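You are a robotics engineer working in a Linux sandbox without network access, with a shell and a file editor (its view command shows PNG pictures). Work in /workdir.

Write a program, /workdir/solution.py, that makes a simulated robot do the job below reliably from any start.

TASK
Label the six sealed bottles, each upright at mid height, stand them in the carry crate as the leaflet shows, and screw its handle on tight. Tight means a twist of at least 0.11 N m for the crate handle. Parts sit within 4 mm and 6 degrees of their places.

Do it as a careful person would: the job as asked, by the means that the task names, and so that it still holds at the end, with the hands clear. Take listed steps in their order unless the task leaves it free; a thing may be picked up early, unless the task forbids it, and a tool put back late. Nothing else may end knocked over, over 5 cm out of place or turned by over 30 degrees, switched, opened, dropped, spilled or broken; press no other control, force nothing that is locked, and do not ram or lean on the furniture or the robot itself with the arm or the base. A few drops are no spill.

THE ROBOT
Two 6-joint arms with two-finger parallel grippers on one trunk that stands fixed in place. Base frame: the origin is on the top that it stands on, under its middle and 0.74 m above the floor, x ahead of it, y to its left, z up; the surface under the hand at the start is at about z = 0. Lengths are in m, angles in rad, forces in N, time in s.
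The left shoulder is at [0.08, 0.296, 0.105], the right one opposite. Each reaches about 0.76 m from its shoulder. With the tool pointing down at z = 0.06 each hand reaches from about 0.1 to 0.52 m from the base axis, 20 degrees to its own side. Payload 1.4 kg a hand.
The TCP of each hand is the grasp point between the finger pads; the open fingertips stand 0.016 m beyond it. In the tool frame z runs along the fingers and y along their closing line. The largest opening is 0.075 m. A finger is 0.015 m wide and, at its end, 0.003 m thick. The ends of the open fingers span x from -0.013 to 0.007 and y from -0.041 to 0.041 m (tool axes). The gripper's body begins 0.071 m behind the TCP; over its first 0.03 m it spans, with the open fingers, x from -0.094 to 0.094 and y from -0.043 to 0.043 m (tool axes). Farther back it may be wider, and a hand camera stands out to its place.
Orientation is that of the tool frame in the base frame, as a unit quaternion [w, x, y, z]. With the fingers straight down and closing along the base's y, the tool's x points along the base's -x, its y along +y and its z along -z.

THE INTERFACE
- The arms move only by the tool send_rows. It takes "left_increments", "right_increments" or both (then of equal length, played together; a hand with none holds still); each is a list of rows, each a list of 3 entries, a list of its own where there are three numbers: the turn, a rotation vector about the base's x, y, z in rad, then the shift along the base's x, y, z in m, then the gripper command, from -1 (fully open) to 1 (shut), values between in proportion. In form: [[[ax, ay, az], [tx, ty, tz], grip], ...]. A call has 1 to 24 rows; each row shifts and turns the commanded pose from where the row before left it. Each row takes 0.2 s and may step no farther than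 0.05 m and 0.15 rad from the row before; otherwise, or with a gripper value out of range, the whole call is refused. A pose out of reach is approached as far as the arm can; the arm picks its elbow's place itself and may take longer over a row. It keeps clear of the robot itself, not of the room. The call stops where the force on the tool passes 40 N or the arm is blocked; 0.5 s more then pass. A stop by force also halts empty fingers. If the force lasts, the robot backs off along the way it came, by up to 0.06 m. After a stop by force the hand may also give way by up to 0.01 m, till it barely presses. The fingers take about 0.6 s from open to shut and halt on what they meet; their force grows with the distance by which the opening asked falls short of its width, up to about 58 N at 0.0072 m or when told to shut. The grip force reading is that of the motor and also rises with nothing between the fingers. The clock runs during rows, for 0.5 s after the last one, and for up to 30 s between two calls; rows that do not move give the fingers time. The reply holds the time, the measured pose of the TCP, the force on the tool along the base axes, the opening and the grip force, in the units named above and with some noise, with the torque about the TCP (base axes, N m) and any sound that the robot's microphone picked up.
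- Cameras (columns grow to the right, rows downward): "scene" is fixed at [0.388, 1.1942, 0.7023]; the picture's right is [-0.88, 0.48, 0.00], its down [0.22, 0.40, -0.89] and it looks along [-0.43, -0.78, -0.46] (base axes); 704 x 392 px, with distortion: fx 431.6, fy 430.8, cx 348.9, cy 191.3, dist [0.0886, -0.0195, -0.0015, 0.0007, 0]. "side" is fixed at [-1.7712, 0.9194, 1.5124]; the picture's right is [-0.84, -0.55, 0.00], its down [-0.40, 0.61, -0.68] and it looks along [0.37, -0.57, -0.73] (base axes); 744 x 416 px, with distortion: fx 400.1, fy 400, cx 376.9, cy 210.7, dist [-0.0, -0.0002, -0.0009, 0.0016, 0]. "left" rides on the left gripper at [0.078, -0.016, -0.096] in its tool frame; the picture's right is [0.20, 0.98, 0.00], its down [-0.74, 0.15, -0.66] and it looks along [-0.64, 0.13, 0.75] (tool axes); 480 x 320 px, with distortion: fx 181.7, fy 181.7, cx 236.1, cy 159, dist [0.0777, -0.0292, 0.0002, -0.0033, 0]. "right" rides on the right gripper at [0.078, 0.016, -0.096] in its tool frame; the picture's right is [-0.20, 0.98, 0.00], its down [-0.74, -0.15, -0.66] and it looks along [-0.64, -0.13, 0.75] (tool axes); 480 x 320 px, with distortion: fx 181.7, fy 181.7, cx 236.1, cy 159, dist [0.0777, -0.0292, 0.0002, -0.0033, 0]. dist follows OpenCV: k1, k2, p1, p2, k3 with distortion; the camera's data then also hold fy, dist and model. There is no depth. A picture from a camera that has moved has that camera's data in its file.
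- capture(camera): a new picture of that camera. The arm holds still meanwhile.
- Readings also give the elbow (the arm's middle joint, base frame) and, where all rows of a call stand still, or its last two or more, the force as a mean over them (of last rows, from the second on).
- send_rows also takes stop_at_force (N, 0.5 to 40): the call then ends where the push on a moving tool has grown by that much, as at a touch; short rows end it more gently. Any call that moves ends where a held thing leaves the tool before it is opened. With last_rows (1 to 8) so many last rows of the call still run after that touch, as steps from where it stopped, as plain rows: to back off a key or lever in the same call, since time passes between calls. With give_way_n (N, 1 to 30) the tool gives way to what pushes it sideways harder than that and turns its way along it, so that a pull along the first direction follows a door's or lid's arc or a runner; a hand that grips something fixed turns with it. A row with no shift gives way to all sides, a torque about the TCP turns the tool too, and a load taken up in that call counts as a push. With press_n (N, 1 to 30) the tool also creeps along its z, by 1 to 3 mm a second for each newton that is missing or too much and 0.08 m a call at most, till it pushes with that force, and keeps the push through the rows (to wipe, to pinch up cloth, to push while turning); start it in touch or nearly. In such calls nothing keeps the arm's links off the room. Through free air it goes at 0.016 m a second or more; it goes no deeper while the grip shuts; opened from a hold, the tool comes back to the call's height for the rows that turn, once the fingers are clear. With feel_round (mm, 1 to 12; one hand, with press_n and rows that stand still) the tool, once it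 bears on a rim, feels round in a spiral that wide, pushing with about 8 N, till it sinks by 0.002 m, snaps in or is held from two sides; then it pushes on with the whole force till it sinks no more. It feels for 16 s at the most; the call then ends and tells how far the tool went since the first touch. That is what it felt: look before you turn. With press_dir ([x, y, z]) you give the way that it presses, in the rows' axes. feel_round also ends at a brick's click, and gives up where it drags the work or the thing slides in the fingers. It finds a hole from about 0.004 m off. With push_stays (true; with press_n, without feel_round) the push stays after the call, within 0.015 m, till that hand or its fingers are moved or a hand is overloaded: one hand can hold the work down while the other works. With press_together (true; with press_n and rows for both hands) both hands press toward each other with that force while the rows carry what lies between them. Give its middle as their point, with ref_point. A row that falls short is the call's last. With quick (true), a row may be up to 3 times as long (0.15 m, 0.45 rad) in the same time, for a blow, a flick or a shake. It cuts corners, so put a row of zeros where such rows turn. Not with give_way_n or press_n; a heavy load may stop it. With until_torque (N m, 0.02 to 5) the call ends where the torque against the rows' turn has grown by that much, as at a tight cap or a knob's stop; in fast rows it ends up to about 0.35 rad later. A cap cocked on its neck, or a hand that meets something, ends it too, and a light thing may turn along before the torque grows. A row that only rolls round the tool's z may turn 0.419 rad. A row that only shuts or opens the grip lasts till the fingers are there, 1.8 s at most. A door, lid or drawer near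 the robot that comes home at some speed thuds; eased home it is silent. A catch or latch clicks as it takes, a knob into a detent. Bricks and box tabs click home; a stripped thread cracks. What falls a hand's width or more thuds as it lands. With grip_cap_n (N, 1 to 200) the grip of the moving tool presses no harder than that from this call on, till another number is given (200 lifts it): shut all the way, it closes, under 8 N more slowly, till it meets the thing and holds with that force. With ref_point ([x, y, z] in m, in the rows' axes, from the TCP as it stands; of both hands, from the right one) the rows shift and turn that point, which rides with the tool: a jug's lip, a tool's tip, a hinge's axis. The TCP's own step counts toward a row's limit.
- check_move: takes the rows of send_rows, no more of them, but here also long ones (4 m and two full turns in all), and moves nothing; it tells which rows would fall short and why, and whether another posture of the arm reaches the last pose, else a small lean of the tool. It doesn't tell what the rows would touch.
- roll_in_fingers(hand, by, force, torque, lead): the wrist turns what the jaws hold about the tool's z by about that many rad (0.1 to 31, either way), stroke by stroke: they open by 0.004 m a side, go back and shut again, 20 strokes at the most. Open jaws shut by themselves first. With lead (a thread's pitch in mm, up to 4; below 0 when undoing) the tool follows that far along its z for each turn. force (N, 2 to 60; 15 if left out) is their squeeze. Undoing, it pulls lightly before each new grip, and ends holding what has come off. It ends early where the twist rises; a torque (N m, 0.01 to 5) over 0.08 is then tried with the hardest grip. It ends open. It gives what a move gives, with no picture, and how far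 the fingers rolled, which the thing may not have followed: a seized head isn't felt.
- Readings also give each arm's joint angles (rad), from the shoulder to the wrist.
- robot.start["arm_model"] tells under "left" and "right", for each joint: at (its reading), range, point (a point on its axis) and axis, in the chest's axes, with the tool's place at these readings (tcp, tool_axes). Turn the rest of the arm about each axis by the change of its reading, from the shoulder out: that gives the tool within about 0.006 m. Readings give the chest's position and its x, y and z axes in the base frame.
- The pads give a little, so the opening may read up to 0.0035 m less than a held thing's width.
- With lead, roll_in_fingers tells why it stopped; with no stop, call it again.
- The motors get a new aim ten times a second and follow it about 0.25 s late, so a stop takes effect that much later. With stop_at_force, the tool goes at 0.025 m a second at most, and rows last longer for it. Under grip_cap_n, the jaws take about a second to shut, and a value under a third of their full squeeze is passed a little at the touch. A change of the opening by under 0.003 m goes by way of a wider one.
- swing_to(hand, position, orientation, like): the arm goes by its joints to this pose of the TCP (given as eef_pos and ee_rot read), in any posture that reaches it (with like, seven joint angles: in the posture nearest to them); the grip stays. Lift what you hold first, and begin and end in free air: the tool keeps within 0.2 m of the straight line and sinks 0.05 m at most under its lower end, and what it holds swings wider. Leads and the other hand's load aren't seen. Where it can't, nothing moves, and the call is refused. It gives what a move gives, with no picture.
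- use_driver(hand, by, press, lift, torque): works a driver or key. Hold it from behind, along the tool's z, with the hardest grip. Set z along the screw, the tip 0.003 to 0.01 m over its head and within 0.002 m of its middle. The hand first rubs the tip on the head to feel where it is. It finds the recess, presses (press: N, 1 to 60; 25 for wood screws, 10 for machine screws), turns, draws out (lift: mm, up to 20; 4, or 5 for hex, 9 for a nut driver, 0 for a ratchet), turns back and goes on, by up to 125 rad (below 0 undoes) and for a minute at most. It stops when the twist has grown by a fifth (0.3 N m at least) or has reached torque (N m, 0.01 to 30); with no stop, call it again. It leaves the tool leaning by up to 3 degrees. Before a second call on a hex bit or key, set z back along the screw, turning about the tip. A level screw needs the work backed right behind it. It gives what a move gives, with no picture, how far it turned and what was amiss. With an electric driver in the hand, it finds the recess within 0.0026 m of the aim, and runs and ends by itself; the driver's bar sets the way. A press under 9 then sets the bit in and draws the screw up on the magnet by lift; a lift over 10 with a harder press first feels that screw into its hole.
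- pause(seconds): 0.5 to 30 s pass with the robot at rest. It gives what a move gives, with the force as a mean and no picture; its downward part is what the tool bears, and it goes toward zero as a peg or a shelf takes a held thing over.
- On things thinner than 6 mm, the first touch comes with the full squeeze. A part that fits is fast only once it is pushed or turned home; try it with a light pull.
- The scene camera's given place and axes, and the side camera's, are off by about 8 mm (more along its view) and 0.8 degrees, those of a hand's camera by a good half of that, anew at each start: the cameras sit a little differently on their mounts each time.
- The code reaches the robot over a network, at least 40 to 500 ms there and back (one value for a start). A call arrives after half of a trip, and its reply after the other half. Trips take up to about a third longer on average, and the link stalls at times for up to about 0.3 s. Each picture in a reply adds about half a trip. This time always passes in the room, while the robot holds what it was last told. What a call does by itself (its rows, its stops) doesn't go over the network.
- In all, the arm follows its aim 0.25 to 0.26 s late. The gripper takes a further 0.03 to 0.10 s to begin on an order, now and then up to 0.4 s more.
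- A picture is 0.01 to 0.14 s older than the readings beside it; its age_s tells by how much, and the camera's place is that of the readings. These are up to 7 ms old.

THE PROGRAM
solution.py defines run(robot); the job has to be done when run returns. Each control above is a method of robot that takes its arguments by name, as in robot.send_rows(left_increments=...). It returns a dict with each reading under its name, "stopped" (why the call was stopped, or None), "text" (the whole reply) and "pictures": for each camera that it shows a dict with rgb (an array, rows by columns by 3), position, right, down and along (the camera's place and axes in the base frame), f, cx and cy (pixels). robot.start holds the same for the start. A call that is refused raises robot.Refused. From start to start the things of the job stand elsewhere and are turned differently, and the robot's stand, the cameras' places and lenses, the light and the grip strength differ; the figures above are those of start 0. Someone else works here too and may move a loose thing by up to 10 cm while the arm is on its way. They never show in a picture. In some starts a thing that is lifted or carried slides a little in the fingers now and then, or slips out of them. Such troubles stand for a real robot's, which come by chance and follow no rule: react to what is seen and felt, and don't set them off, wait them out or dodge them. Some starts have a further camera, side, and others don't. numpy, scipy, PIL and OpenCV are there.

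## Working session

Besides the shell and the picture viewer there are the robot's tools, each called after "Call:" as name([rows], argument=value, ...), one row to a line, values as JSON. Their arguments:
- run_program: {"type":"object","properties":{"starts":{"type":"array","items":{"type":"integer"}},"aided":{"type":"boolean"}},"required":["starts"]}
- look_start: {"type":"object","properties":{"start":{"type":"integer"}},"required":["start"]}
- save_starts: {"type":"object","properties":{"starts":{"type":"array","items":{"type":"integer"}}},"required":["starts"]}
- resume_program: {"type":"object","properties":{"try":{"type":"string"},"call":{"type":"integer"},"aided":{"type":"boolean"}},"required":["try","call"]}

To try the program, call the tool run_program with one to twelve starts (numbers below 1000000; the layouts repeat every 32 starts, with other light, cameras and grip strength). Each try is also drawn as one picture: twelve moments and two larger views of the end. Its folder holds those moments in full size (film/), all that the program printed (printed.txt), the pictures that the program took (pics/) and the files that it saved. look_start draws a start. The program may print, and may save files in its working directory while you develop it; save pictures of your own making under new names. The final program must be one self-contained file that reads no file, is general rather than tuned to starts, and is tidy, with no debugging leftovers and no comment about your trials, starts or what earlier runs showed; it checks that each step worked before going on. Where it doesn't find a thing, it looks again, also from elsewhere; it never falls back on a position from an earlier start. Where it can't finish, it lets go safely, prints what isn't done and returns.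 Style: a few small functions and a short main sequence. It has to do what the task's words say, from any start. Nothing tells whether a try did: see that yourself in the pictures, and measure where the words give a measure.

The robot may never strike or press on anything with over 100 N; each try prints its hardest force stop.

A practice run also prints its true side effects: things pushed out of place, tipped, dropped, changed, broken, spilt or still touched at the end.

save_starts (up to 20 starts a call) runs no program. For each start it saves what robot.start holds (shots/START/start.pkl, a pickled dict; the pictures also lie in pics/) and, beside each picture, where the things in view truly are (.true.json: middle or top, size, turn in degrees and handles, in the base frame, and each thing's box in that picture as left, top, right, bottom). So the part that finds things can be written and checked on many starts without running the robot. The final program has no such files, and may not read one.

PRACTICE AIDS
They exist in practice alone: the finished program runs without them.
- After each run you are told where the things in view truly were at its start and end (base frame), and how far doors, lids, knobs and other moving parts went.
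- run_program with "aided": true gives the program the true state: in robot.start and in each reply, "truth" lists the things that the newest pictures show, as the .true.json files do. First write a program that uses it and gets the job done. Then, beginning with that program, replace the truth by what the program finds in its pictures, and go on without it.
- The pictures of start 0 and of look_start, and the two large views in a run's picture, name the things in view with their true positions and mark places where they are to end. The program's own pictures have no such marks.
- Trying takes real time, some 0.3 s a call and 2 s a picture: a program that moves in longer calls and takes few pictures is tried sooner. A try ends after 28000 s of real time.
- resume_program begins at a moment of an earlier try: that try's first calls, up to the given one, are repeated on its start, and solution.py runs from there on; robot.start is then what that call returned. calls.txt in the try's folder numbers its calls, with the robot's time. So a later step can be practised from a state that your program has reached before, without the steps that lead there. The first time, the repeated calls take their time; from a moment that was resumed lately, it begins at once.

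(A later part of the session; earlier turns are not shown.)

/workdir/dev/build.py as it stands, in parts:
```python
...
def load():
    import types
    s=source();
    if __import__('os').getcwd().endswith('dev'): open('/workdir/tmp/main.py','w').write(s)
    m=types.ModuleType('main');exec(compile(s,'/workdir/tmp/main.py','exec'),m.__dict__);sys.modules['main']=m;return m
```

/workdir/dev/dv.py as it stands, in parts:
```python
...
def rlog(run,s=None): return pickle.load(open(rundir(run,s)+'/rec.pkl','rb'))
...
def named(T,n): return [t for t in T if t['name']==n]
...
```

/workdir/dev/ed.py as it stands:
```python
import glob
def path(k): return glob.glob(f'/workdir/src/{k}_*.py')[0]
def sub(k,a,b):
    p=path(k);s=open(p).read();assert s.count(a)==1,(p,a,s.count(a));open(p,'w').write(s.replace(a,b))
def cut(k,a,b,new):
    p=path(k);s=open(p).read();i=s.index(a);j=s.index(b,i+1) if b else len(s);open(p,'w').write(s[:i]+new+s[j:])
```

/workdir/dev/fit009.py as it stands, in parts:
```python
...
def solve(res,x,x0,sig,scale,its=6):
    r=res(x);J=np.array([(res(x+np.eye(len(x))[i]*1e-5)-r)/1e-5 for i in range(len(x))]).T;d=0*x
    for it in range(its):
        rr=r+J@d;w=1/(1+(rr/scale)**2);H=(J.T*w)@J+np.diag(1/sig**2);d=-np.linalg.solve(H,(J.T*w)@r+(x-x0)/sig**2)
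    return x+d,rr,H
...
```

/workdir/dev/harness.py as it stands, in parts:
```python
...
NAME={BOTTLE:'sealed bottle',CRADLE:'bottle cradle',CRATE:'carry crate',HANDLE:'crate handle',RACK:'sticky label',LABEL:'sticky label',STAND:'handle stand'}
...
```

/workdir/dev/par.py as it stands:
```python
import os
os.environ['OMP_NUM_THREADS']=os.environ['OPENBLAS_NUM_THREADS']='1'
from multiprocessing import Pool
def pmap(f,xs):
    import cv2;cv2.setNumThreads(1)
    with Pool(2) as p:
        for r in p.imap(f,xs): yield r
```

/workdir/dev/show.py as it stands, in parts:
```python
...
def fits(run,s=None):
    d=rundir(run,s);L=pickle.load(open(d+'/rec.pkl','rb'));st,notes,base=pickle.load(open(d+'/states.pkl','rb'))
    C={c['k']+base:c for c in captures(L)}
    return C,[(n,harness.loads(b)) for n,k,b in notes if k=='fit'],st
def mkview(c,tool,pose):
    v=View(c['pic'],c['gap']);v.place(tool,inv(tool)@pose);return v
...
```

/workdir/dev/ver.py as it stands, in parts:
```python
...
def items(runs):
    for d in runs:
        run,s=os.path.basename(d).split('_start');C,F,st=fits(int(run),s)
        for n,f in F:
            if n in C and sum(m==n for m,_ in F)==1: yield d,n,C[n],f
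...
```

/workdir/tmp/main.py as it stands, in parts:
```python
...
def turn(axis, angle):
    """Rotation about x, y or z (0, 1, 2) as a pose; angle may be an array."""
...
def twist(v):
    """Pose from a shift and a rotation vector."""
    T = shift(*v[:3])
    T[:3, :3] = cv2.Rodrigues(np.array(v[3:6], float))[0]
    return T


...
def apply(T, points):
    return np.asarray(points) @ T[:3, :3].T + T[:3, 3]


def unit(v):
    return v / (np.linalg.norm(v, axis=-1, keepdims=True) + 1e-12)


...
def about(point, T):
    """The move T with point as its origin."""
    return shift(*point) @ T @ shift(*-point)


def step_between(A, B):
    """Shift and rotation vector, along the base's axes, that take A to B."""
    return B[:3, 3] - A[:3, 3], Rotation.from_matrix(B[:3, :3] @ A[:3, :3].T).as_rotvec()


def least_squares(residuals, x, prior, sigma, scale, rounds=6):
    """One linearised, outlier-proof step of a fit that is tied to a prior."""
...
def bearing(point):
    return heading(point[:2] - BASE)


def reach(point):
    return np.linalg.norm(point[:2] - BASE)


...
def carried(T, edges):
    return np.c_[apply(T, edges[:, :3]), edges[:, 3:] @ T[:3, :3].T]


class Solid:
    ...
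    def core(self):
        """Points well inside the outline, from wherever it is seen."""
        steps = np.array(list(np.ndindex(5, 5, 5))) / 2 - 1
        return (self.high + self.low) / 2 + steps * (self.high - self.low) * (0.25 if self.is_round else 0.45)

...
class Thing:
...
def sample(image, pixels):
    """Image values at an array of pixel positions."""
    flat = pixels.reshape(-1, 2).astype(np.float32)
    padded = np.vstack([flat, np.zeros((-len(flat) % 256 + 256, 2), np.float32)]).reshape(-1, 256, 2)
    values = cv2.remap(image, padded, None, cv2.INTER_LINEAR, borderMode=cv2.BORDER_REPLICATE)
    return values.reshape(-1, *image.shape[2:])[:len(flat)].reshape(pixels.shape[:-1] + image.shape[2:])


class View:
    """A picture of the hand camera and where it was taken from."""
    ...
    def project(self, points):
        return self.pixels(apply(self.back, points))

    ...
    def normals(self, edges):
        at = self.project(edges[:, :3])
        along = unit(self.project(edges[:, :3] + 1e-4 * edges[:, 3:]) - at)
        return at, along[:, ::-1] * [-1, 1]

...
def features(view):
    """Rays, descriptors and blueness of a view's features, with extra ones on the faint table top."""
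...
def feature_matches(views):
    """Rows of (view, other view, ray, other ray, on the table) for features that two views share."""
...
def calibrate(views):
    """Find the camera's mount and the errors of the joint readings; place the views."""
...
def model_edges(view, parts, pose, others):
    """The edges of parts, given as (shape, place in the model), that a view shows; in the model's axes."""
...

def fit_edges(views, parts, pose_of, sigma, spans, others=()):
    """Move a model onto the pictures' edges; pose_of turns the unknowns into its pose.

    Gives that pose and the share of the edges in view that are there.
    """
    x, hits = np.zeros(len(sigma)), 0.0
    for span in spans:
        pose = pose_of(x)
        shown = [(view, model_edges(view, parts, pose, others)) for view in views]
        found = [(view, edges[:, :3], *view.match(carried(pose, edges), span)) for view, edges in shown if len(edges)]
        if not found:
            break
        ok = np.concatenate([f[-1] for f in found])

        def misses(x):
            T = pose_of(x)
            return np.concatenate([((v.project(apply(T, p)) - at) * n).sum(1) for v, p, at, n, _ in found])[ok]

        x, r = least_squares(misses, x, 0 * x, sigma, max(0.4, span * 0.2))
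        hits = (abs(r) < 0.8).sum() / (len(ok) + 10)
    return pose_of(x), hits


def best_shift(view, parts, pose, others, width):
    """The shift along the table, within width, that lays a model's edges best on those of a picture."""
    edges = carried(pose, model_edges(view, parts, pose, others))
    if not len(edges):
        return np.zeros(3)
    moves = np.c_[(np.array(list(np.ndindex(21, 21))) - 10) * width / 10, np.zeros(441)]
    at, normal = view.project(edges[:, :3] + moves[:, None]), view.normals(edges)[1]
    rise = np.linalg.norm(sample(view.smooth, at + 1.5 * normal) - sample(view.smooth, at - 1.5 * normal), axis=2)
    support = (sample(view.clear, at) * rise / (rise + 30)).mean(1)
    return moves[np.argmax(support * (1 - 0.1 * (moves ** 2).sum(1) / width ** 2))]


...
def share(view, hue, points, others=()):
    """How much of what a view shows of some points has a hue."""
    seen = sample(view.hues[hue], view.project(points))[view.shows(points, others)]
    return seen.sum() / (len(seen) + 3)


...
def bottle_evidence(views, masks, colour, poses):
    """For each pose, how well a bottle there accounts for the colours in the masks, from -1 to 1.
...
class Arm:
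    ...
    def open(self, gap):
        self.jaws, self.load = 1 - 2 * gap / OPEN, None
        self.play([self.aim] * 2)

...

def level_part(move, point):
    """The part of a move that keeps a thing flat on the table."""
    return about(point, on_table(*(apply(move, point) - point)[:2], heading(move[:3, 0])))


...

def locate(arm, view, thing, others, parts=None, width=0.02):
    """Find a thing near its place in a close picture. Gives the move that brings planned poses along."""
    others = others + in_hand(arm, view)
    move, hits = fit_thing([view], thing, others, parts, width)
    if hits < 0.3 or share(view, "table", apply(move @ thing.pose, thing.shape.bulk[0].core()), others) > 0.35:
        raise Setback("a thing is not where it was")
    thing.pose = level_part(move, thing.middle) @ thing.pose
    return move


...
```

View /workdir/tmp/b.png

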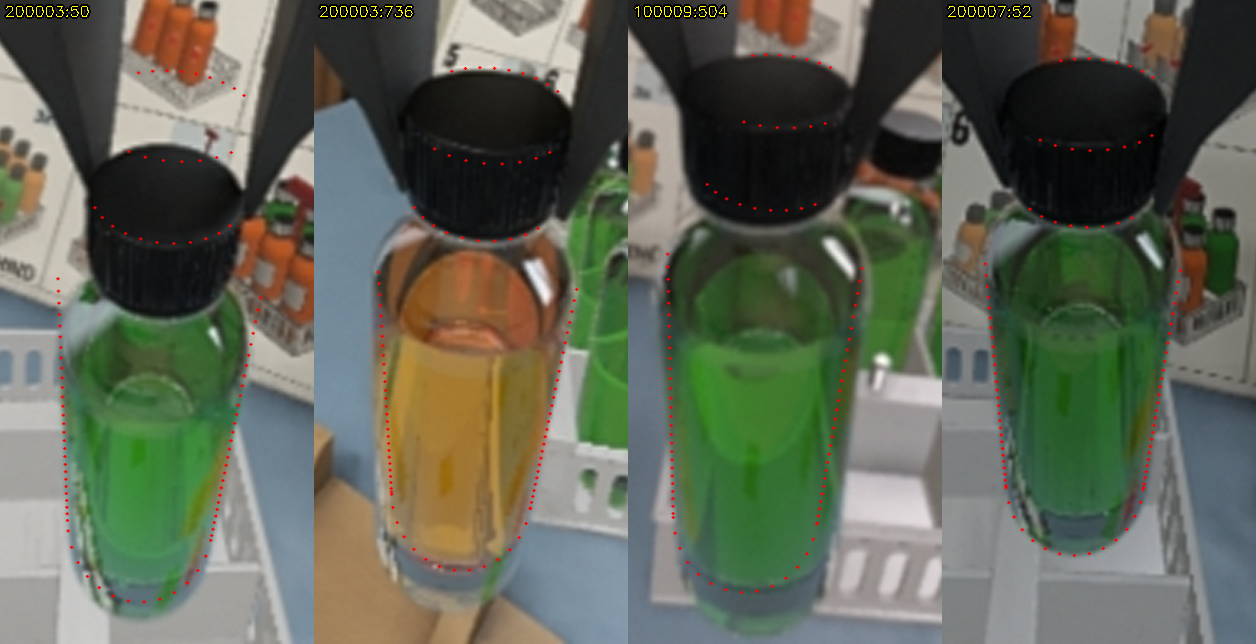

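View /workdir/tmp/a.png

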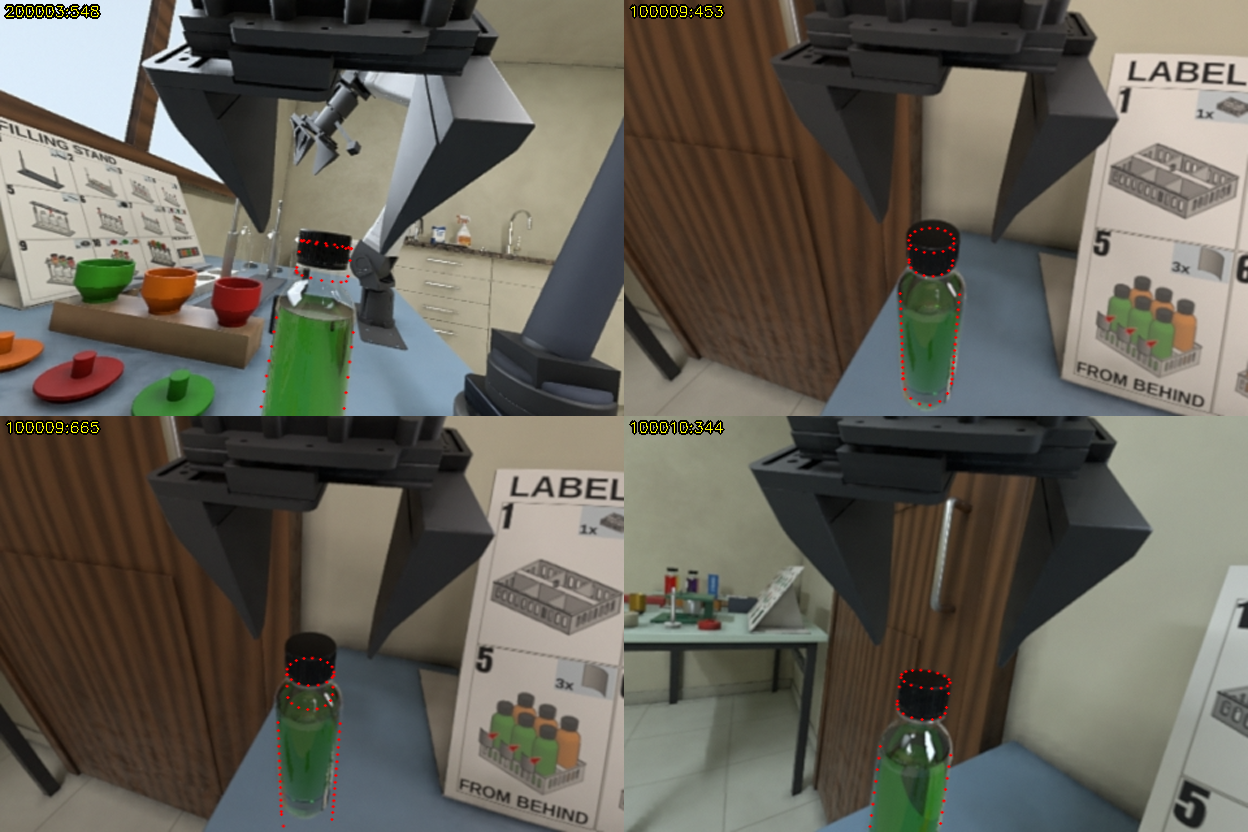

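```bash
cd /workdir/dev; cat > /tmp/e1.py <<'EOF'
from ed import *
sub('c','''def fit_edges(views, parts, pose_of, sigma, spans, others=()):
    """Move a model onto the pictures' edges; pose_of turns the unknowns into its pose.

    Gives that pose and the share of the edges in view that are there.
    """
    x, hits = np.zeros(len(sigma)), 0.0
''','''def fit_edges(views, parts, pose_of, x, sigma, spans, others=()):
    """Move a model onto the pictures' edges; pose_of turns the unknowns x into its pose.

    Gives that pose and the share of the edges in view that are there.
    """
    hits = 0.0
''')
cut('c','def best_shift',None,'''def edge_support(view, parts, poses, others):
    """For each of some similar poses, how strong the picture's edges are along those of a model."""
    middle = poses[len(poses) // 2]
    edges = model_edges(view, parts, middle, others)
    if not len(edges):
        return np.zeros(len(poses))
    edges = edges[::len(edges) // 150 + 1]
    at = view.project(edges[:, :3] @ np.swapaxes(poses[:, :3, :3], 1, 2) + poses[:, None, :3, 3])
    normal = view.normals(carried(middle, edges))[1]
    rise = np.linalg.norm(sample(view.smooth, at + 1.5 * normal) - sample(view.smooth, at - 1.5 * normal), axis=2)
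    return (sample(view.clear, at) * rise / (rise + 30)).mean(1)


def lattice(*spans):
    """All combinations of values, each given as (first, last, step)."""
    return np.array(list(product(*(np.arange(a, b + step / 2, step) for a, b, step in spans))))
''')
open(path('f'),'a').write('')
sub('f','def level_part(','''def best_pose(view, thing, parts, poses, odds, others):
    """The number of the pose that a picture supports best; a bottle's colours count as well."""
    support = edge_support(view, parts, poses, others)
    if thing.shape is BOTTLE:
        support += 0.15 * (1 + bottle_evidence([view], [view.clear], thing.colour, poses))
    return np.argmax(support * odds)


def fit_thing(views, thing, others, parts=None):
    """The small move that brings a thing onto its image, and the share of its edges that are there."""
    parts, start = parts or [(thing.shape, np.eye(4))], np.zeros(6)
    if len(views) == 1:
        moves = lattice((-20, 20, 2), (-20, 20, 2), (-12, 12, 3))
        poses = np.tile(thing.pose, (len(moves), 1, 1))
        poses[:, :3, 3] += moves * MM
        start[:3] = MM * moves[best_pose(views[0], thing, parts, poses, 1 - ((moves / [63, 63, 35]) ** 2).sum(1), others)]
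    spin = 1e-5 if thing.shape is BOTTLE and thing.upright else 0.08
    pose, hits = fit_edges(views, parts, lambda x: about(thing.middle, twist(x)) @ thing.pose, start,
                           [0.01, 0.01, 0.0015, 0.008, 0.008, spin], (4, 3, 2, 2, 1.5, 1.5), others)
    return pose @ inv(thing.pose), hits


def level_part(''')
sub('f','def locate(arm, view, thing, others, parts=None, width=0.02):','def locate(arm, view, thing, others, parts=None):')
sub('f','fit_thing([view], thing, others, parts, width)','fit_thing([view], thing, others, parts)')
sub('f','before,\n                           [0.002','before, np.zeros(6),\n                           [0.002')
EOF
PYTHONPATH=. python /tmp/e1.py
cat > ev.py <<'EOF'
"""ev.py runs: refit all close views; error against the truth by reach"""
from ver import *
def colour_of(v,pose):
    return max(('amber','green'),key=lambda c:bottle_evidence([v],[v.clear],c,pose[None])[0]+share(v,c,apply(pose,BOTTLE.bulk[0].core())))
def one(d):
    out=[]
    for _,n,c,(shape,pose,move,parts,others,tool,cam) in items([d]):
        if shape is RACK or (shape is not BOTTLE and not os.environ.get('ALL')): continue
        v=mkview(c,tool,cam);O=[Thing(s,p) for s,p in others];th=Thing(shape,pose,colour_of(v,move@pose) if shape is BOTTLE else None)
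        m,h=fit_thing([v],th,O,parts);T=named(c['truth'],NAME[shape])
        if not T: continue
        t=min(T,key=lambda t:np.linalg.norm(t['centre']-th.middle));R=turn(2,-bearing(th.middle))[:3,:3]
        top=[0,0,.149] if shape is BOTTLE and th.upright else shape.middle
        tc=np.array(t['centre'])+([0,0,.0705] if shape is BOTTLE and th.upright else 0)
        out.append((NAME[shape].split()[-1]+('' if pose[2,2]>.7 else 'L'),os.path.basename(d)[:3]+':'+d.split('start')[1],n,reach(tool[:3,3]),np.arccos(-tool[2,2])/DEG,h,1000*R@(apply(m@pose,top)-tc),1000*R@(apply(move@pose,top)-tc),R@step_between(np.eye(4),m)[1]/DEG))
    return out
if __name__=='__main__':
    R=sum(pmap(one,sum((sorted(glob.glob(f'/workdir/runs/{r}_*')) for r in sys.argv[1:]),[])),[]);pickle.dump(R,open('../tmp/ev.pkl','wb'))
    np.set_printoptions(precision=1)
    for nm in sorted({r[0] for r in R}):
        for lo,hi in((0,.2),(.2,.3),(.3,.38),(.38,.45),(.45,.7)):
            X=[r for r in R if r[0]==nm and lo<=r[3]<hi]
            if X: E=np.array([r[6] for r in X]);print(nm,lo,len(X),'err',E.mean(0),E.std(0),'rot',np.mean([r[8] for r in X],0),'hits',np.percentile([100*r[5] for r in X],[0,10,50]))
    for r in sorted(R,key=lambda r:r[5])[:10]: print(r[0],r[1],r[2],'r%.2f p%.0f h%.2f'%r[3:6],r[6],r[7])
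    print()
    for r in sorted(R,key=lambda r:-np.linalg.norm(r[6]-r[7]))[:10]: print(r[0],r[1],r[2],'r%.2f p%.0f h%.2f'%r[3:6],r[6],r[7])
EOF
time python ev.py 036 037
```

```text
bottle 0 12 err [ 3.2 -1.6 -0.7] [2.6 6.  1.6] rot [ 0.2  0.  -0. ] hits [23.9 38.3 52.2]
bottle 0.2 96 err [ 1.9  0.3 -0.8] [4.9 5.8 1.7] rot [-0. -0. -0.] hits [23.2 41.1 54.2]
bottle 0.3 18 err [ 2.5 -2.5 -1.1] [2.6 3.4 0.9] rot [ 0.2 -0.1 -0. ] hits [45.6 48.  58. ]
bottle 0.38 11 err [ 3.5 -2.4 -0.8] [3.4 4.6 1.2] rot [ 0.2 -0.1  0. ] hits [49.2 53.2 59.5]
bottle 0.45 26 err [ 7.3 -1.7 -0.5] [8.  3.5 1.1] rot [ 0.2  0.  -0. ] hits [24.  37.6 51.4]
bottleL 0 1 err [-2.2  0.6  0.7] [0. 0. 0.] rot [-0.   0.  -0.6] hits [55.3 55.3 55.3]
bottleL 0.38 1 err [ 6.3  0.2 -1.5] [0. 0. 0.] rot [-0.1  0.3  0.3] hits [58.6 58.6 58.6]
bottle 036:200004 348 r0.25 p15 h0.23 [11.2  0.9 -0.5] [21.6  9.6 -1.5]
bottle 036:200004 130 r0.20 p42 h0.24 [8.8 4.8 0.8] [9.8 4.7 0.2]
bottle 037:100009 622 r0.49 p26 h0.24 [30.   3.1 -0.7] [30.6  3.2 -1.1]
bottle 037:100009 665 r0.49 p25 h0.26 [17.7  0.8 -0.4] [18.   0.7 -0.7]
bottle 036:200006 196 r0.27 p14 h0.26 [33.9 10.3  0.6] [33.6 10.4 -0.1]
bottle 037:200003 548 r0.25 p56 h0.33 [ 0.6 -5.   5.5] [ 0.2 -5.2 -0.6]
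bottle 036:200005 321 r0.24 p18 h0.35 [ 1.1 -4.  -2.5] [ 0.5 -3.6 -2.9]
bottle 037:100010 406 r0.23 p49 h0.37 [0.3 4.2 0.4] [0.1 4.1 0.4]
bottle 037:100010 393 r0.56 p47 h0.38 [ 5.2 -2.6  1.2] [11.7 -0.8 -1.1]
bottle 037:100009 453 r0.48 p24 h0.38 [27.2  2.7 -0.2] [29.2  1.  -0.1]

bottle 036:200005 124 r0.23 p24 h0.59 [ 4.7 -5.  -3.2] [ 57.2 -13.9  -0.4]
bottle 036:200004 348 r0.25 p15 h0.23 [11.2  0.9 -0.5] [21.6  9.6 -1.5]
bottle 036:100007 136 r0.22 p50 h0.61 [-6.4  6.8 -4.8] [-0.8  5.9  0.4]
bottle 037:100010 393 r0.56 p47 h0.38 [ 5.2 -2.6  1.2] [11.7 -0.8 -1.1]
bottle 037:200003 548 r0.25 p56 h0.33 [ 0.6 -5.   5.5] [ 0.2 -5.2 -0.6]
bottle 036:200004 97 r0.22 p22 h0.42 [ 3.2 11.6 -1. ] [2.6 8.4 0.3]
bottle 036:100003 149 r0.58 p49 h0.47 [ 1.6  1.8 -1.3] [-1.5  0.8 -0.5]
bottle 036:200004 117 r0.53 p42 h0.45 [ 5.4 -2.2  0.3] [ 8.2 -1.7 -0.6]
bottle 037:100009 453 r0.48 p24 h0.38 [27.2  2.7 -0.2] [29.2  1.  -0.1]
bottle 036:100007 122 r0.52 p50 h0.50 [ 20.  -12.3   1.4] [ 18.1 -12.3  -0.3]
real	0m34.586s
user	0m56.508s
sys	0m4.989s
```

```bash
cd /workdir/dev; cat > /tmp/q.py <<'EOF'
from show import *
np.set_printoptions(precision=3)
C,F,st=fits(37,'100009');L=rlog(37,'100009')
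for call in (453,496,622,665):
    c=C[call];v=View(c['pic'],c['gap']);r=c['r'];f=[x for n,x in F if n==call][0]
    print(call,'q pic',v.q,'q read',np.delete(r['left_joint angles'],2),'age',c['pic'].get('age_s'),'tool',f[5][:3,3],'prior',f[1][:3,3],[t['centre'] for t in named(c['truth'],'sealed bottle')], r['left_ft_force'])
    print(r['text'][:300])
EOF
PYTHONPATH=$PYTHONPATH:. python /tmp/q.py; grep offsets ../runs/037_start100009/log.txt; PR=1 SC=1.3 python show.py 37 100009 453 496 622 665
```

```text
453 q pic [-0.466  0.713  0.574  1.379  1.444 -0.446] q read [-0.464  0.703  0.592  1.365  1.443 -0.445] age 0.03 tool [0.495 0.509 0.196] prior [0.505 0.511 0.   ] [[0.16, 0.117, 0.079], [0.309, 0.338, 0.079], [0.434, 0.342, 0.079], [0.452, 0.172, 0.083], [0.452, 0.115, 0.083], [0.494, 0.505, 0.079]] [-4.2, -3.0, -3.3]
clock: 931.2
left_eef_pos: [0.4962, 0.5162, 0.1989]
left_ee_rot: [0.242, 0.005, 0.969, 0.05]
left_ft_force: [-4.2, -3.0, -3.3]
left_moment: [0.01, -0.02, 0.04]
left_finger_gap: 0.066
left_gripper_force: 0.0
left_joint angles: [-0.464, 0.703, 0.0, 0.592, 1.365, 1.443, -0.445]
left_elbow: [0.2298, 0.3
496 q pic [-0.467  0.656  0.679  1.344  1.377 -0.678] q read [-0.466  0.648  0.693  1.337  1.375 -0.677] age 0.026 tool [0.493 0.506 0.195] prior [0.506 0.506 0.   ] [[0.16, 0.117, 0.079], [0.309, 0.338, 0.079], [0.434, 0.342, 0.079], [0.452, 0.172, 0.083], [0.452, 0.115, 0.083], [0.494, 0.505, 0.079]] [-1.4, -0.7, -1.3]
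clock: 1006.1
left_eef_pos: [0.4928, 0.5124, 0.1979]
left_ee_rot: [0.244, 0.124, 0.961, 0.044]
left_ft_force: [-1.4, -0.7, -1.3]
left_moment: [0.06, -0.03, 0.01]
left_finger_gap: 0.0658
left_gripper_force: 0.0
left_joint angles: [-0.466, 0.648, 0.0, 0.693, 1.337, 1.375, -0.677]
left_elbow: [0.2198, 
622 q pic [-0.452  0.743  0.473  1.401  1.546 -0.178] q read [-0.45   0.726  0.494  1.391  1.546 -0.178] age 0.042 tool [0.5   0.51  0.208] prior [0.509 0.512 0.   ] [[0.16, 0.117, 0.079], [0.309, 0.338, 0.079], [0.434, 0.342, 0.079], [0.452, 0.171, 0.083], [0.452, 0.115, 0.083], [0.498, 0.511, 0.079]] [-6.0, -3.2, -3.3]
clock: 1255.7
left_eef_pos: [0.4987, 0.5162, 0.2129]
left_ee_rot: [0.252, -0.129, 0.957, 0.069]
left_ft_force: [-6.0, -3.2, -3.3]
left_moment: [0.04, -0.05, 0.02]
left_finger_gap: 0.0659
left_gripper_force: 0.1
left_joint angles: [-0.45, 0.726, 0.0, 0.494, 1.391, 1.546, -0.178]
left_elbow: [0.2362, 
665 q pic [-0.473  0.723  0.536  1.387  1.445 -0.452] q read [-0.473  0.712  0.55   1.374  1.445 -0.45 ] age 0.033 tool [0.496 0.514 0.201] prior [0.506 0.512 0.   ] [[0.16, 0.117, 0.079], [0.309, 0.338, 0.079], [0.434, 0.342, 0.079], [0.452, 0.171, 0.083], [0.452, 0.115, 0.083], [0.498, 0.511, 0.079]] [-2.5, -1.8, -2.8]
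clock: 1330.2
left_eef_pos: [0.4969, 0.5212, 0.2059]
left_ee_rot: [0.25, 0.005, 0.966, 0.056]
left_ft_force: [-2.5, -1.8, -2.8]
left_moment: [0.06, -0.05, 0.06]
left_finger_gap: 0.0658
left_gripper_force: 0.0
left_joint angles: [-0.473, 0.712, 0.0, 0.55, 1.374, 1.445, -0.45]
left_elbow: [0.2301, 0.3
   offsets [ 0.  -0.2  0.1  4.   0.7  3.8] mount [ 6.2 -2.6 -0.7]
   offsets [-0.  -0.1  0.2  3.6  0.5  3.6] mount [ 6.1 -2.6 -0.9]
   offsets [-0.  -0.1  0.1  3.9  0.9  3.9] mount [ 5.9 -2.9 -0.8]
   offsets [-0.  -0.1  0.6  3.5  0.4  3.3] mount [ 6.1 -2.9 -0.7]
   offsets [ 0.  -0.1 -0.2  4.1  0.5  3.6] mount [ 5.9 -2.9 -0.9]
   offsets [-0.  -0.1 -0.1  4.   0.6  3.8] mount [ 5.9 -2.8 -0.7]
```

View /workdir/tmp/a.png

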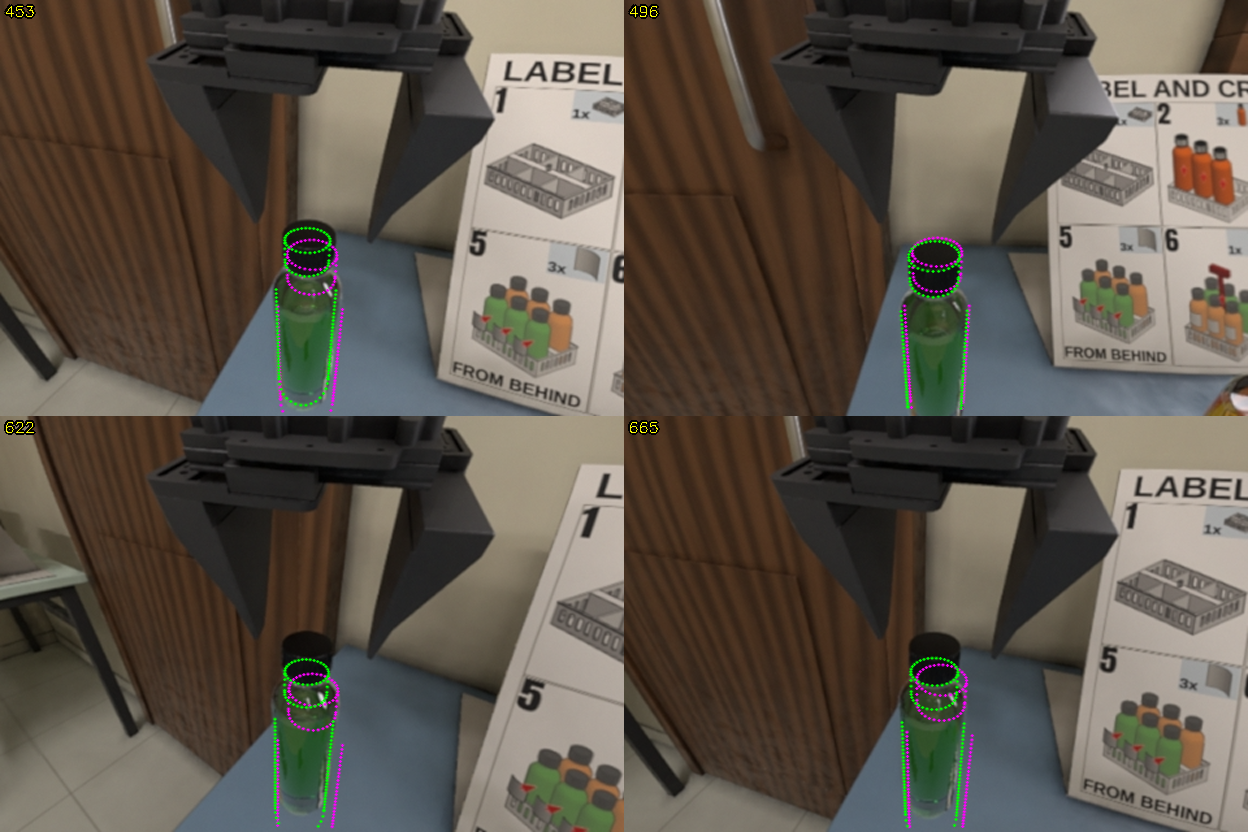

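```bash
cd /workdir/dev; cat > /tmp/q.py <<'EOF'
from show import *
np.set_printoptions(precision=2)
C,F,st=fits(37,'100009');L=rlog(37,'100009')
def mk(call): f=[x for n,x in F if n==call][0];return mkview(C[call],f[5],f[6])
a=mk(496)
for call in (453,622,665):
    b=mk(call);rows=feature_matches([a,b]);A=rows[:,2:5]@a.pose[:3,:3].T;B=rows[:,5:8]@b.pose[:3,:3].T
    R=turn(2,-bearing(a.eye))[:3,:3];d=np.cross(A,B)@R.T/DEG
    print(call,len(rows),'median rot',np.median(d,0),'eye shift',1000*R@(b.eye-a.eye))
    print([(k,L[k][0],len(L[k][1].get('left_increments',[])),round(L[k][2].get('clock',0),1),L[k][2].get('stopped')) for k in range(call-2,call+2)])
    print(np.array([np.r_[r[0],r[1]]*1000 for r in L[call-1][1]['left_increments'][-4:]]).round())
    print(L[call][2]['text'][:400]);print('next',np.delete(L[call+1][2]['left_joint angles'],2))
EOF
PYTHONPATH=$PYTHONPATH:. python /tmp/q.py
```

```text
453 121 median rot [ 1.55 -2.82  4.4 ] eye shift [ -7.82 -24.37   2.79]
[(451, 'send_rows', 24, 929.6, None), (452, 'send_rows', 5, 931.2, None), (453, 'capture', 0, 0, None), (454, 'send_rows', 2, 932.4, None)]
[[ -6.  49. -56.  25.  12. -23.]
 [ -8.  47. -57.  23.  11. -26.]
 [-11.  45. -57.  21.  10. -30.]
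 [-13.  42. -58.  19.   9. -33.]]
taken
next [-0.46  0.7   0.57  1.38  1.44 -0.45]
622 42 median rot [ 4.54 -5.14  9.46] eye shift [-10.   -55.18  10.98]
[(620, 'capture', 0, 0, None), (621, 'send_rows', 20, 1255.7, None), (622, 'capture', 0, 0, None), (623, 'send_rows', 2, 1257.1, None)]
[[-16.  45. -18.  25.  12. -23.]
 [-17.  44. -18.  24.  11. -26.]
 [-18.  44. -18.  21.  10. -30.]
 [-18.  43. -18.  19.   9. -33.]]
taken
next [-0.45  0.74  0.55  1.4   1.54 -0.18]
665 123 median rot [ 0.51 -3.1   4.09] eye shift [ -4.82 -20.54   5.56]
[(663, 'capture', 0, 0, None), (664, 'send_rows', 19, 1330.2, None), (665, 'capture', 0, 0, None), (666, 'send_rows', 2, 1331.7, None)]
[[ -6.  49. -56.  25.  12. -23.]
 [ -8.  47. -57.  24.  11. -26.]
 [-11.  45. -58.  21.  10. -30.]
 [-13.  42. -58.  19.   9. -33.]]
taken
next [-0.47  0.72  0.53  1.4   1.44 -0.45]
```

```bash
cd /workdir/dev; cat > /tmp/q.py <<'EOF'
from show import *
np.set_printoptions(precision=2)
R=pickle.load(open('../tmp/ev.pkl','rb'));cache={}
out=[]
for r in R:
    run,s=r[1].split(':')
    if (run,s) not in cache: cache={(run,s):rlog(int(run),s)}
    L=cache[run,s];q=np.delete(L[r[2]-1][2]['left_joint angles'],2)
    if q[2]<.9 or q[3]>1.3: out.append((q[2],r[1],r[2],q,'r%.2f p%.0f h%.2f'%r[3:6],r[6].round()))
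for o in sorted(out,key=lambda o:o[0]): print(*o[1:])
EOF
PYTHONPATH=$PYTHONPATH:. python /tmp/q.py
```

```text
037:100009 622 [-0.45  0.73  0.49  1.39  1.55 -0.18] r0.49 p26 h0.24 [30.  3. -1.]
037:200002 78 [-1.26  0.71  0.54  1.47  1.38 -0.47] r0.47 p26 h0.60 [2. 2. 1.]
037:100009 665 [-0.47  0.71  0.55  1.37  1.45 -0.45] r0.49 p25 h0.26 [18.  1. -0.]
036:200006 121 [-0.44  0.74  0.58  1.4   1.38 -0.38] r0.49 p31 h0.42 [18. -8.  0.]
037:100009 453 [-0.46  0.7   0.59  1.36  1.44 -0.45] r0.48 p24 h0.38 [27.  3. -0.]
036:100003 44 [-0.81  0.7   0.61  1.42  1.78  0.39] r0.47 p26 h0.58 [ 1.  2. -3.]
036:100002 44 [-0.98  0.69  0.62  1.43  1.46 -0.34] r0.46 p23 h0.51 [ 2. -2. -0.]
037:200003 248 [-0.8   0.67  0.62  1.41  1.82  0.47] r0.47 p28 h0.69 [ 3. -3. -1.]
037:200003 383 [-0.79  0.67  0.63  1.42  1.82  0.47] r0.47 p28 h0.54 [ 3. -2. -1.]
037:100011 93 [-0.73  0.69  0.63  1.32  1.42 -0.26] r0.49 p30 h0.60 [ 3. -0. -1.]
036:100002 173 [-0.88  0.75  0.64  1.07  1.26 -0.37] r0.55 p42 h0.53 [ 7. -5.  1.]
037:200002 44 [-0.98  0.68  0.64  1.42  1.46 -0.35] r0.46 p23 h0.49 [ 3.  0. -1.]
037:200003 110 [-0.81  0.65  0.68  1.4   1.81  0.45] r0.47 p26 h0.60 [ 4. -2. -1.]
037:100009 496 [-0.47  0.65  0.69  1.34  1.38 -0.68] r0.48 p25 h0.51 [ 8. -0. -1.]
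037:100010 432 [-0.46  0.63  0.7   1.37  1.85  0.71] r0.47 p27 h0.56 [ 2. -1. -1.]
036:200004 67 [-1.1   0.62  0.7   1.4   1.56  0.04] r0.45 p23 h0.63 [ 2.  0. -0.]
036:100002 61 [-1.24  0.62  0.72  1.36  1.5  -0.2 ] r0.46 p24 h0.54 [ 2. -1.  1.]
037:200002 155 [-0.9   0.7   0.72  1.01  1.26 -0.37] r0.54 p43 h0.42 [ 5. -2.  0.]
037:100010 344 [-0.74  0.7   0.73  0.93  1.6   0.01] r0.56 p43 h0.41 [ 5. -1.  1.]
037:200003 639 [-0.54  0.57  0.84  1.18  1.62 -0.  ] r0.49 p32 h0.60 [ 3. -3. -2.]
036:100003 115 [-0.55  0.56  0.85  1.19  1.61 -0.02] r0.48 p31 h0.57 [ 2.  2. -3.]
037:200002 195 [-0.73  0.5   0.89  1.35  1.55 -0.05] r0.43 p23 h0.59 [ 0.  2. -0.]
036:100002 214 [-0.72  0.48  0.93  1.35  1.58 -0.05] r0.42 p21 h0.56 [ 2.  1. -1.]
037:100010 296 [-1.05  0.45  0.94  1.48  1.29 -1.29] r0.42 p22 h0.63 [ 2. -6.  1.]
036:100007 62 [-0.49  0.42  1.04  1.46  1.11 -1.18] r0.41 p29 h0.49 [ 12. -13.   0.]
036:200005 44 [-0.34  0.41  1.04  1.44  1.43 -0.67] r0.39 p18 h0.61 [ 5. -4. -3.]
036:100003 98 [-1.02  0.36  1.09  1.41  1.67  0.18] r0.38 p17 h0.65 [ 0.  0. -2.]
037:200003 44 [-1.02  0.35  1.13  1.41  1.68  0.25] r0.37 p15 h0.64 [ 4. -2. -0.]
036:200006 44 [-0.38  0.33  1.15  1.42  1.38 -0.95] r0.38 p21 h0.60 [ 8. -8. -2.]
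037:100009 45 [-0.67  0.29  1.2   1.44  1.31 -1.22] r0.37 p16 h0.52 [ 2. -4. -1.]
037:100009 172 [-0.66  0.27  1.2   1.42  1.34 -1.17] r0.37 p16 h0.46 [ 3. -1. -1.]
036:200005 307 [-0.1   0.26  1.22  1.31  1.56 -0.01] r0.37 p22 h0.58 [ 5. -0. -3.]
036:200005 290 [-0.8   0.25  1.22  1.4   1.58 -0.1 ] r0.35 p17 h0.49 [ 3. -6. -2.]
037:100009 299 [-0.69  0.24  1.25  1.41  1.32 -1.21] r0.36 p17 h0.55 [ 2. -2. -1.]
037:100010 272 [-0.64  0.22  1.25  1.41  1.85  1.24] r0.36 p20 h0.52 [ 0.  1. -2.]
037:100011 45 [-0.88  0.24  1.26  1.41  1.35 -1.27] r0.37 p18 h0.52 [ 0. -4. -1.]
036:100007 103 [-0.62  0.17  1.36  1.48  1.11 -1.33] r0.34 p27 h0.58 [ 10. -12.  -1.]
037:100010 321 [-0.85  0.09  1.39  1.42  1.83  1.05] r0.32 p17 h0.46 [-0.  1. -1.]
036:100007 44 [-0.8   0.13  1.4   1.44  1.69  0.64] r0.31 p15 h0.62 [ 8. -9. -2.]
037:100009 364 [-0.94  0.08  1.4   1.47  1.27 -1.31] r0.31 p18 h0.63 [ 1. -2. -0.]
037:200007 182 [-0.81  0.09  1.41  1.44  1.66  0.57] r0.29 p16 h0.45 [-3.  0. -2.]
037:200007 44 [-0.81  0.11  1.41  1.43  1.66  0.56] r0.29 p15 h0.44 [-3.  3. -2.]
037:200007 310 [-0.78  0.07  1.44  1.43  1.66  0.6 ] r0.29 p16 h0.47 [-2.  2. -2.]
037:200007 444 [-0.78  0.04  1.47  1.43  1.67  0.63] r0.28 p16 h0.47 [-3.  1. -2.]
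037:100011 69 [-1.32  0.02  1.48  1.49  1.29 -1.57] r0.30 p19 h0.54 [ 1. -2.  1.]
037:200007 570 [-0.76  0.02  1.5   1.41  1.68  0.62] r0.28 p17 h0.47 [-2.  1. -2.]
037:200007 703 [-0.74  0.01  1.51  1.42  1.68  0.64] r0.27 p16 h0.50 [-4.  0. -2.]
036:200006 196 [ 1.04  0.    1.54  1.43  1.5  -0.4 ] r0.27 p14 h0.26 [34. 10.  1.]
037:200003 591 [ 1.26 -0.02  1.55  1.4   1.77  0.59] r0.27 p16 h0.45 [-1. -0.  1.]
036:200004 425 [-1.1  -0.04  1.55  1.43  1.32 -1.  ] r0.27 p16 h0.58 [ 1. -0.  0.]
036:200006 165 [ 1.04 -0.05  1.56  1.42  1.52 -0.25] r0.26 p16 h0.66 [ 5. 15. -2.]
036:200006 78 [ 1.07 -0.04  1.58  1.38  1.68  0.3 ] r0.27 p18 h0.58 [ 3. 14. -2.]
037:200003 653 [-1.07 -0.06  1.58  1.46  1.35 -1.21] r0.28 p17 h0.63 [ 3. -3. -0.]
037:200003 729 [-1.04 -0.07  1.6   1.48  1.36 -1.41] r0.28 p16 h0.59 [ 3. -3.  0.]
036:200005 271 [-1.11 -0.1   1.61  1.47  1.15 -1.35] r0.27 p27 h0.52 [  2. -10.  -2.]
036:200004 204 [-1.15 -0.06  1.62  1.42  1.21 -1.48] r0.28 p21 h0.65 [ 2. -0.  2.]
036:200004 206 [-0.87 -0.07  1.62  1.47  1.98  1.84] r0.28 p25 h0.52 [ 0.  9. -1.]
037:100011 143 [-0.52 -0.12  1.63  1.49  1.88  2.  ] r0.28 p18 h0.62 [-2.  4. -2.]
037:200003 847 [-1.04 -0.12  1.63  1.43  1.36 -1.4 ] r0.28 p19 h0.61 [ 2. -4. -0.]
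036:200006 63 [-1.18 -0.15  1.64  1.48  1.29 -1.4 ] r0.26 p22 h0.54 [ -2. -18.  -3.]
036:100002 451 [-1.04 -0.11  1.65  1.37  1.67  0.33] r0.25 p15 h0.47 [ 1. -0. -1.]
036:100002 449 [-1.17 -0.12  1.66  1.42  1.24 -1.18] r0.26 p20 h0.60 [ 0. -4. -0.]
037:200003 727 [-0.89 -0.1   1.66  1.43  1.97  1.51] r0.28 p22 h0.45 [ 1.  5. -1.]
036:200005 382 [-0.24 -0.12  1.67  1.43  1.27 -1.14] r0.26 p21 h0.54 [ 5. -4. -2.]
036:100007 138 [ 1.31 -0.19  1.67  1.43  1.67  0.43] r0.23 p17 h0.68 [-7.  7. -3.]
036:100007 183 [ 1.29 -0.13  1.67  1.41  1.55  0.07] r0.23 p14 h0.61 [-8.  6. -2.]
036:100002 465 [-1.08 -0.12  1.68  1.32  1.45 -0.41] r0.25 p16 h0.57 [ 2. -1. -0.]
036:100002 188 [-1.17 -0.18  1.68  1.46  1.28 -1.17] r0.24 p18 h0.67 [ 1. -4.  0.]
036:200004 294 [ 1.11 -0.18  1.68  1.39  1.37 -0.72] r0.24 p17 h0.38 [ 1. -8. -0.]
036:200004 348 [ 1.17 -0.13  1.68  1.32  1.65  0.38] r0.25 p15 h0.23 [11.  1. -0.]
036:100007 352 [ 1.29 -0.15  1.69  1.33  1.54  0.06] r0.25 p18 h0.74 [-8.  7. -2.]
036:200004 44 [-1.3  -0.17  1.69  1.37  1.42 -0.54] r0.24 p15 h0.55 [4. 1. 1.]
037:200003 651 [-0.77 -0.11  1.69  1.4   2.12  1.25] r0.27 p30 h0.60 [ 3.  5. -1.]
036:100007 296 [ 1.3  -0.15  1.69  1.33  1.54  0.06] r0.25 p19 h0.67 [-7.  7. -3.]
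037:100010 409 [-1.16 -0.2   1.7   1.38  1.42 -0.65] r0.23 p16 h0.52 [ 3. -5.  0.]
037:100011 182 [-0.55 -0.18  1.7   1.47  1.85  1.36] r0.24 p17 h0.58 [-0.  5. -2.]
036:100007 337 [ 1.28 -0.19  1.7   1.33  1.54  0.06] r0.24 p20 h0.63 [-8.  6. -2.]
036:100007 169 [-0.78 -0.2   1.71  1.48  1.31 -1.03] r0.23 p18 h0.55 [  8. -10.  -3.]
036:200005 321 [-0.46 -0.21  1.72  1.46  1.84  1.27] r0.24 p18 h0.35 [ 1. -4. -2.]
036:100002 285 [-1.11 -0.17  1.72  1.35  1.55 -0.06] r0.23 p14 h0.61 [ 0. -1.  1.]
036:200005 62 [-0.67 -0.21  1.72  1.48  1.12 -1.67] r0.25 p29 h0.39 [ 4. -8. -2.]
036:100002 230 [-1.05 -0.2   1.72  1.47  1.81  1.46] r0.24 p17 h0.65 [-1.  3. -1.]
036:200004 391 [ 1.14 -0.23  1.72  1.4   1.36 -0.71] r0.22 p16 h0.50 [ 0. -8.  0.]
037:100011 180 [-0.72 -0.2   1.73  1.43  1.28 -1.04] r0.23 p20 h0.59 [ 0. -0.  1.]
036:100003 166 [ 1.24 -0.25  1.74  1.36  1.67  0.14] r0.22 p18 h0.71 [4. 6. 1.]
036:100002 361 [ 1.04 -0.23  1.74  1.41  1.69  0.43] r0.21 p14 h0.60 [1. 1. 0.]
036:200005 384 [-0.01 -0.21  1.74  1.31  1.85  0.61] r0.25 p24 h0.59 [ 4. -0. -4.]
036:200004 422 [-0.65 -0.08  1.75  1.44  2.29  1.87] r0.28 p42 h0.41 [ 4. 12.  1.]
037:200002 270 [ 1.08 -0.25  1.76  1.48  1.81  1.25] r0.22 p17 h0.55 [0. 2. 0.]
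036:200004 174 [-1.11 -0.29  1.76  1.37  1.7   0.52] r0.21 p18 h0.48 [3. 6. 0.]
036:100002 376 [ 1.02 -0.26  1.77  1.37  1.47 -0.39] r0.21 p15 h0.64 [1. 1. 0.]
036:100002 228 [-1.24 -0.23  1.77  1.43  1.2  -1.58] r0.24 p22 h0.59 [ 1. -4.  1.]
036:100002 327 [-1.09 -0.28  1.78  1.37  1.55 -0.04] r0.20 p16 h0.72 [-0. -1. -0.]
036:200005 353 [-0.39 -0.27  1.78  1.36  1.87  0.67] r0.23 p23 h0.43 [ 1. -3. -3.]
036:200005 319 [-0.64 -0.24  1.78  1.44  1.23 -1.53] r0.24 p23 h0.52 [ 3. -7. -2.]
036:200005 351 [-0.65 -0.25  1.78  1.45  1.23 -1.54] r0.24 p23 h0.47 [ 3. -7. -2.]
036:100007 86 [-1.37 -0.34  1.78  1.45  1.52  0.08] r0.19 p17 h0.43 [  3. -15.  -3.]
037:100009 450 [ 1.06 -0.28  1.78  1.4   1.24 -1.15] r0.22 p21 h0.42 [ 6. -3. -0.]
037:200002 172 [ 1.   -0.31  1.78  1.36  1.46 -0.35] r0.21 p18 h0.60 [ 1.  1. -0.]
037:200002 311 [ 1.08 -0.28  1.78  1.45  1.8   1.13] r0.22 p18 h0.52 [ 1.  2. -0.]
036:100002 418 [ 1.16 -0.29  1.79  1.45  1.9   1.26] r0.22 p22 h0.48 [ 2.  3. -0.]
036:100007 281 [-0.7  -0.34  1.8   1.38  1.55  0.08] r0.21 p20 h0.54 [ 9. -8. -4.]
036:100003 79 [ 1.16 -0.32  1.8   1.47  1.34 -1.46] r0.22 p19 h0.49 [ 4.  3. -1.]
037:200002 211 [ 1.09 -0.3   1.8   1.47  1.81  1.47] r0.22 p18 h0.53 [ 1.  3. -0.]
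037:200002 309 [ 0.91 -0.29  1.8   1.43  1.23 -1.21] r0.21 p21 h0.47 [ 2. -2. -1.]
036:100003 198 [ 1.16 -0.33  1.81  1.47  1.34 -1.57] r0.22 p19 h0.56 [ 4.  3. -1.]
037:100010 181 [-1.44 -0.32  1.81  1.42  1.33 -1.76] r0.24 p18 h0.58 [ 0. -6.  1.]
036:100003 77 [ 1.37 -0.31  1.81  1.43  1.94  1.14] r0.22 p22 h0.55 [3. 7. 1.]
036:100003 131 [ 1.13 -0.34  1.81  1.47  1.33 -1.68] r0.22 p20 h0.51 [ 3.  2. -1.]
036:100003 196 [ 1.37 -0.31  1.81  1.43  1.94  1.14] r0.21 p22 h0.62 [2. 8. 1.]
036:200004 99 [-1.22 -0.34  1.82  1.46  1.29 -1.64] r0.22 p18 h0.59 [1. 1. 1.]
036:200004 97 [-1.02 -0.31  1.83  1.45  1.9   1.55] r0.22 p22 h0.42 [ 3. 12. -1.]
037:100010 45 [-1.44 -0.33  1.83  1.43  1.34 -1.75] r0.23 p17 h0.61 [ 2. -7.  1.]
036:100002 359 [ 0.88 -0.32  1.83  1.44  1.2  -1.59] r0.22 p23 h0.54 [ 2. -3. -1.]
037:200003 690 [-1.41 -0.34  1.83  1.45  1.86  1.22] r0.21 p19 h0.40 [ 3.  4. -0.]
037:200003 442 [-1.35 -0.34  1.84  1.44  1.95  1.16] r0.22 p22 h0.48 [4. 3. 0.]
037:200003 444 [-1.56 -0.36  1.84  1.45  1.35 -1.38] r0.22 p19 h0.61 [ 5. -6.  1.]
037:200002 209 [ 0.88 -0.34  1.84  1.43  1.19 -1.6 ] r0.22 p23 h0.50 [ 2. -2. -1.]
037:200002 268 [ 0.89 -0.33  1.85  1.42  1.19 -1.6 ] r0.22 p24 h0.49 [ 1. -3. -1.]
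037:200003 676 [-1.53 -0.42  1.85  1.34  1.61  0.02] r0.20 p22 h0.44 [ 8. -0. -0.]
036:100007 167 [-0.56 -0.36  1.86  1.43  1.92  1.61] r0.22 p26 h0.51 [ 7. -9. -3.]
037:200003 531 [-1.41 -0.39  1.88  1.43  1.9   1.47] r0.22 p21 h0.40 [ 4.  4. -0.]
037:200003 688 [-1.64 -0.4   1.9   1.42  1.26 -1.54] r0.22 p24 h0.66 [ 4. -6.  2.]
036:100003 183 [-1.04 -0.53  1.91  1.4   1.61 -0.01] r0.16 p21 h0.65 [-1. -3. -1.]
037:200003 714 [-0.99 -0.55  1.92  1.4   1.64  0.07] r0.16 p22 h0.46 [3. 1. 0.]
036:200005 370 [-0.63 -0.6   1.92  1.46  1.62  0.04] r0.14 p22 h0.60 [ 2. -6. -4.]
036:100003 129 [ 1.49 -0.44  1.93  1.31  2.03  0.85] r0.21 p31 h0.52 [2. 7. 1.]
037:100010 406 [-0.54 -0.29  1.95  1.44  2.46  1.66] r0.23 p49 h0.37 [0. 4. 0.]
037:100011 118 [-0.89 -0.65  1.97  1.46  1.93  1.7 ] r0.17 p27 h0.53 [ 1.  6. -0.]
036:100007 155 [-0.84 -0.72  1.98  1.43  1.56  0.09] r0.13 p29 h0.38 [ 3. -9. -1.]
037:100009 437 [ 0.12 -0.86  2.    1.46  1.82  0.51] r0.11 p31 h0.64 [ 4.  1. -0.]
```

```bash
cd /workdir/dev; cat > /tmp/q.py <<'EOF'
from show import *
np.set_printoptions(precision=1)
C,F,st=fits(37,'100009');L=rlog(37,'100009')
SVw=[View(C[k]['pic'],C[k]['gap']) for k in sorted(C)[:19]];calibrate(SVw)
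def mk(call): f=[x for n,x in F if n==call][0];return mkview(C[call],f[5],f[6])
FS=[features(v) for v in SVw]
for call in (453,496,622,665):
    b=mk(call);fb=features(b);obs={}
    for v,f in zip(SVw,FS):
        for a,c in cv2.BFMatcher().knnMatch(fb[1],f[1],k=2):
            if a.distance<.75*c.distance: obs.setdefault(a.queryIdx,[]).append((v.eye,v.pose[:3,:3]@f[0][a.trainIdx]))
    X=[];D=[]
    for k,o in obs.items():
        if len(o)<3: continue
        A=sum(np.eye(3)-np.outer(d,d) for e,d in o);p=np.linalg.solve(A,sum((np.eye(3)-np.outer(d,d))@e for e,d in o))
        if max(np.linalg.norm(np.cross(unit(p-e),d)) for e,d in o)<.01 and np.linalg.eigvalsh(A)[0]>.02: X.append(p);D.append(fb[0][k])
    X=np.array(X);D=np.array(D);x=np.zeros(6)
    def res(x): T=about(b.eye,twist(x))@b.pose;return 182*(unit(X-T[:3,3])-D@T[:3,:3].T).ravel()
    for sc in (20,10,5,2,1): x,r=least_squares(res,x,0*x,[.05]*3+[.2]*3,sc)
    R=turn(2,-bearing(b.eye))[:3,:3]
    print(call,len(X),'shift',1000*R@x[:3],'rot',R@x[3:]/DEG,'res',np.median(abs(r)).round(2),'raw',np.median(abs(res(0*x))).round(1),X.mean(0)*100)
EOF
PYTHONPATH=$PYTHONPATH:. python /tmp/q.py
```

```text
453 8 shift [ 18.5   7.4 -18.8] rot [-1.4  4.  -4.4] res 0.33 raw 4.8 [62.3 32.5 15.7]
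496 30 shift [-6.  -6.6 -5.3] rot [ 0.3 -0.3  1.6] res 0.15 raw 1.4 [58.6 25.9  9. ]
622 2 shift [ -2.9  -2.6 -17.5] rot [ 1.5  4.9 -0.3] res 0.01 raw 5.1 [65.3 36.7 20.5]
665 8 shift [ 13.3   4.1 -21.6] rot [-0.7  4.2 -3.5] res 0.27 raw 7.1 [61.4 31.7 14.3]
```

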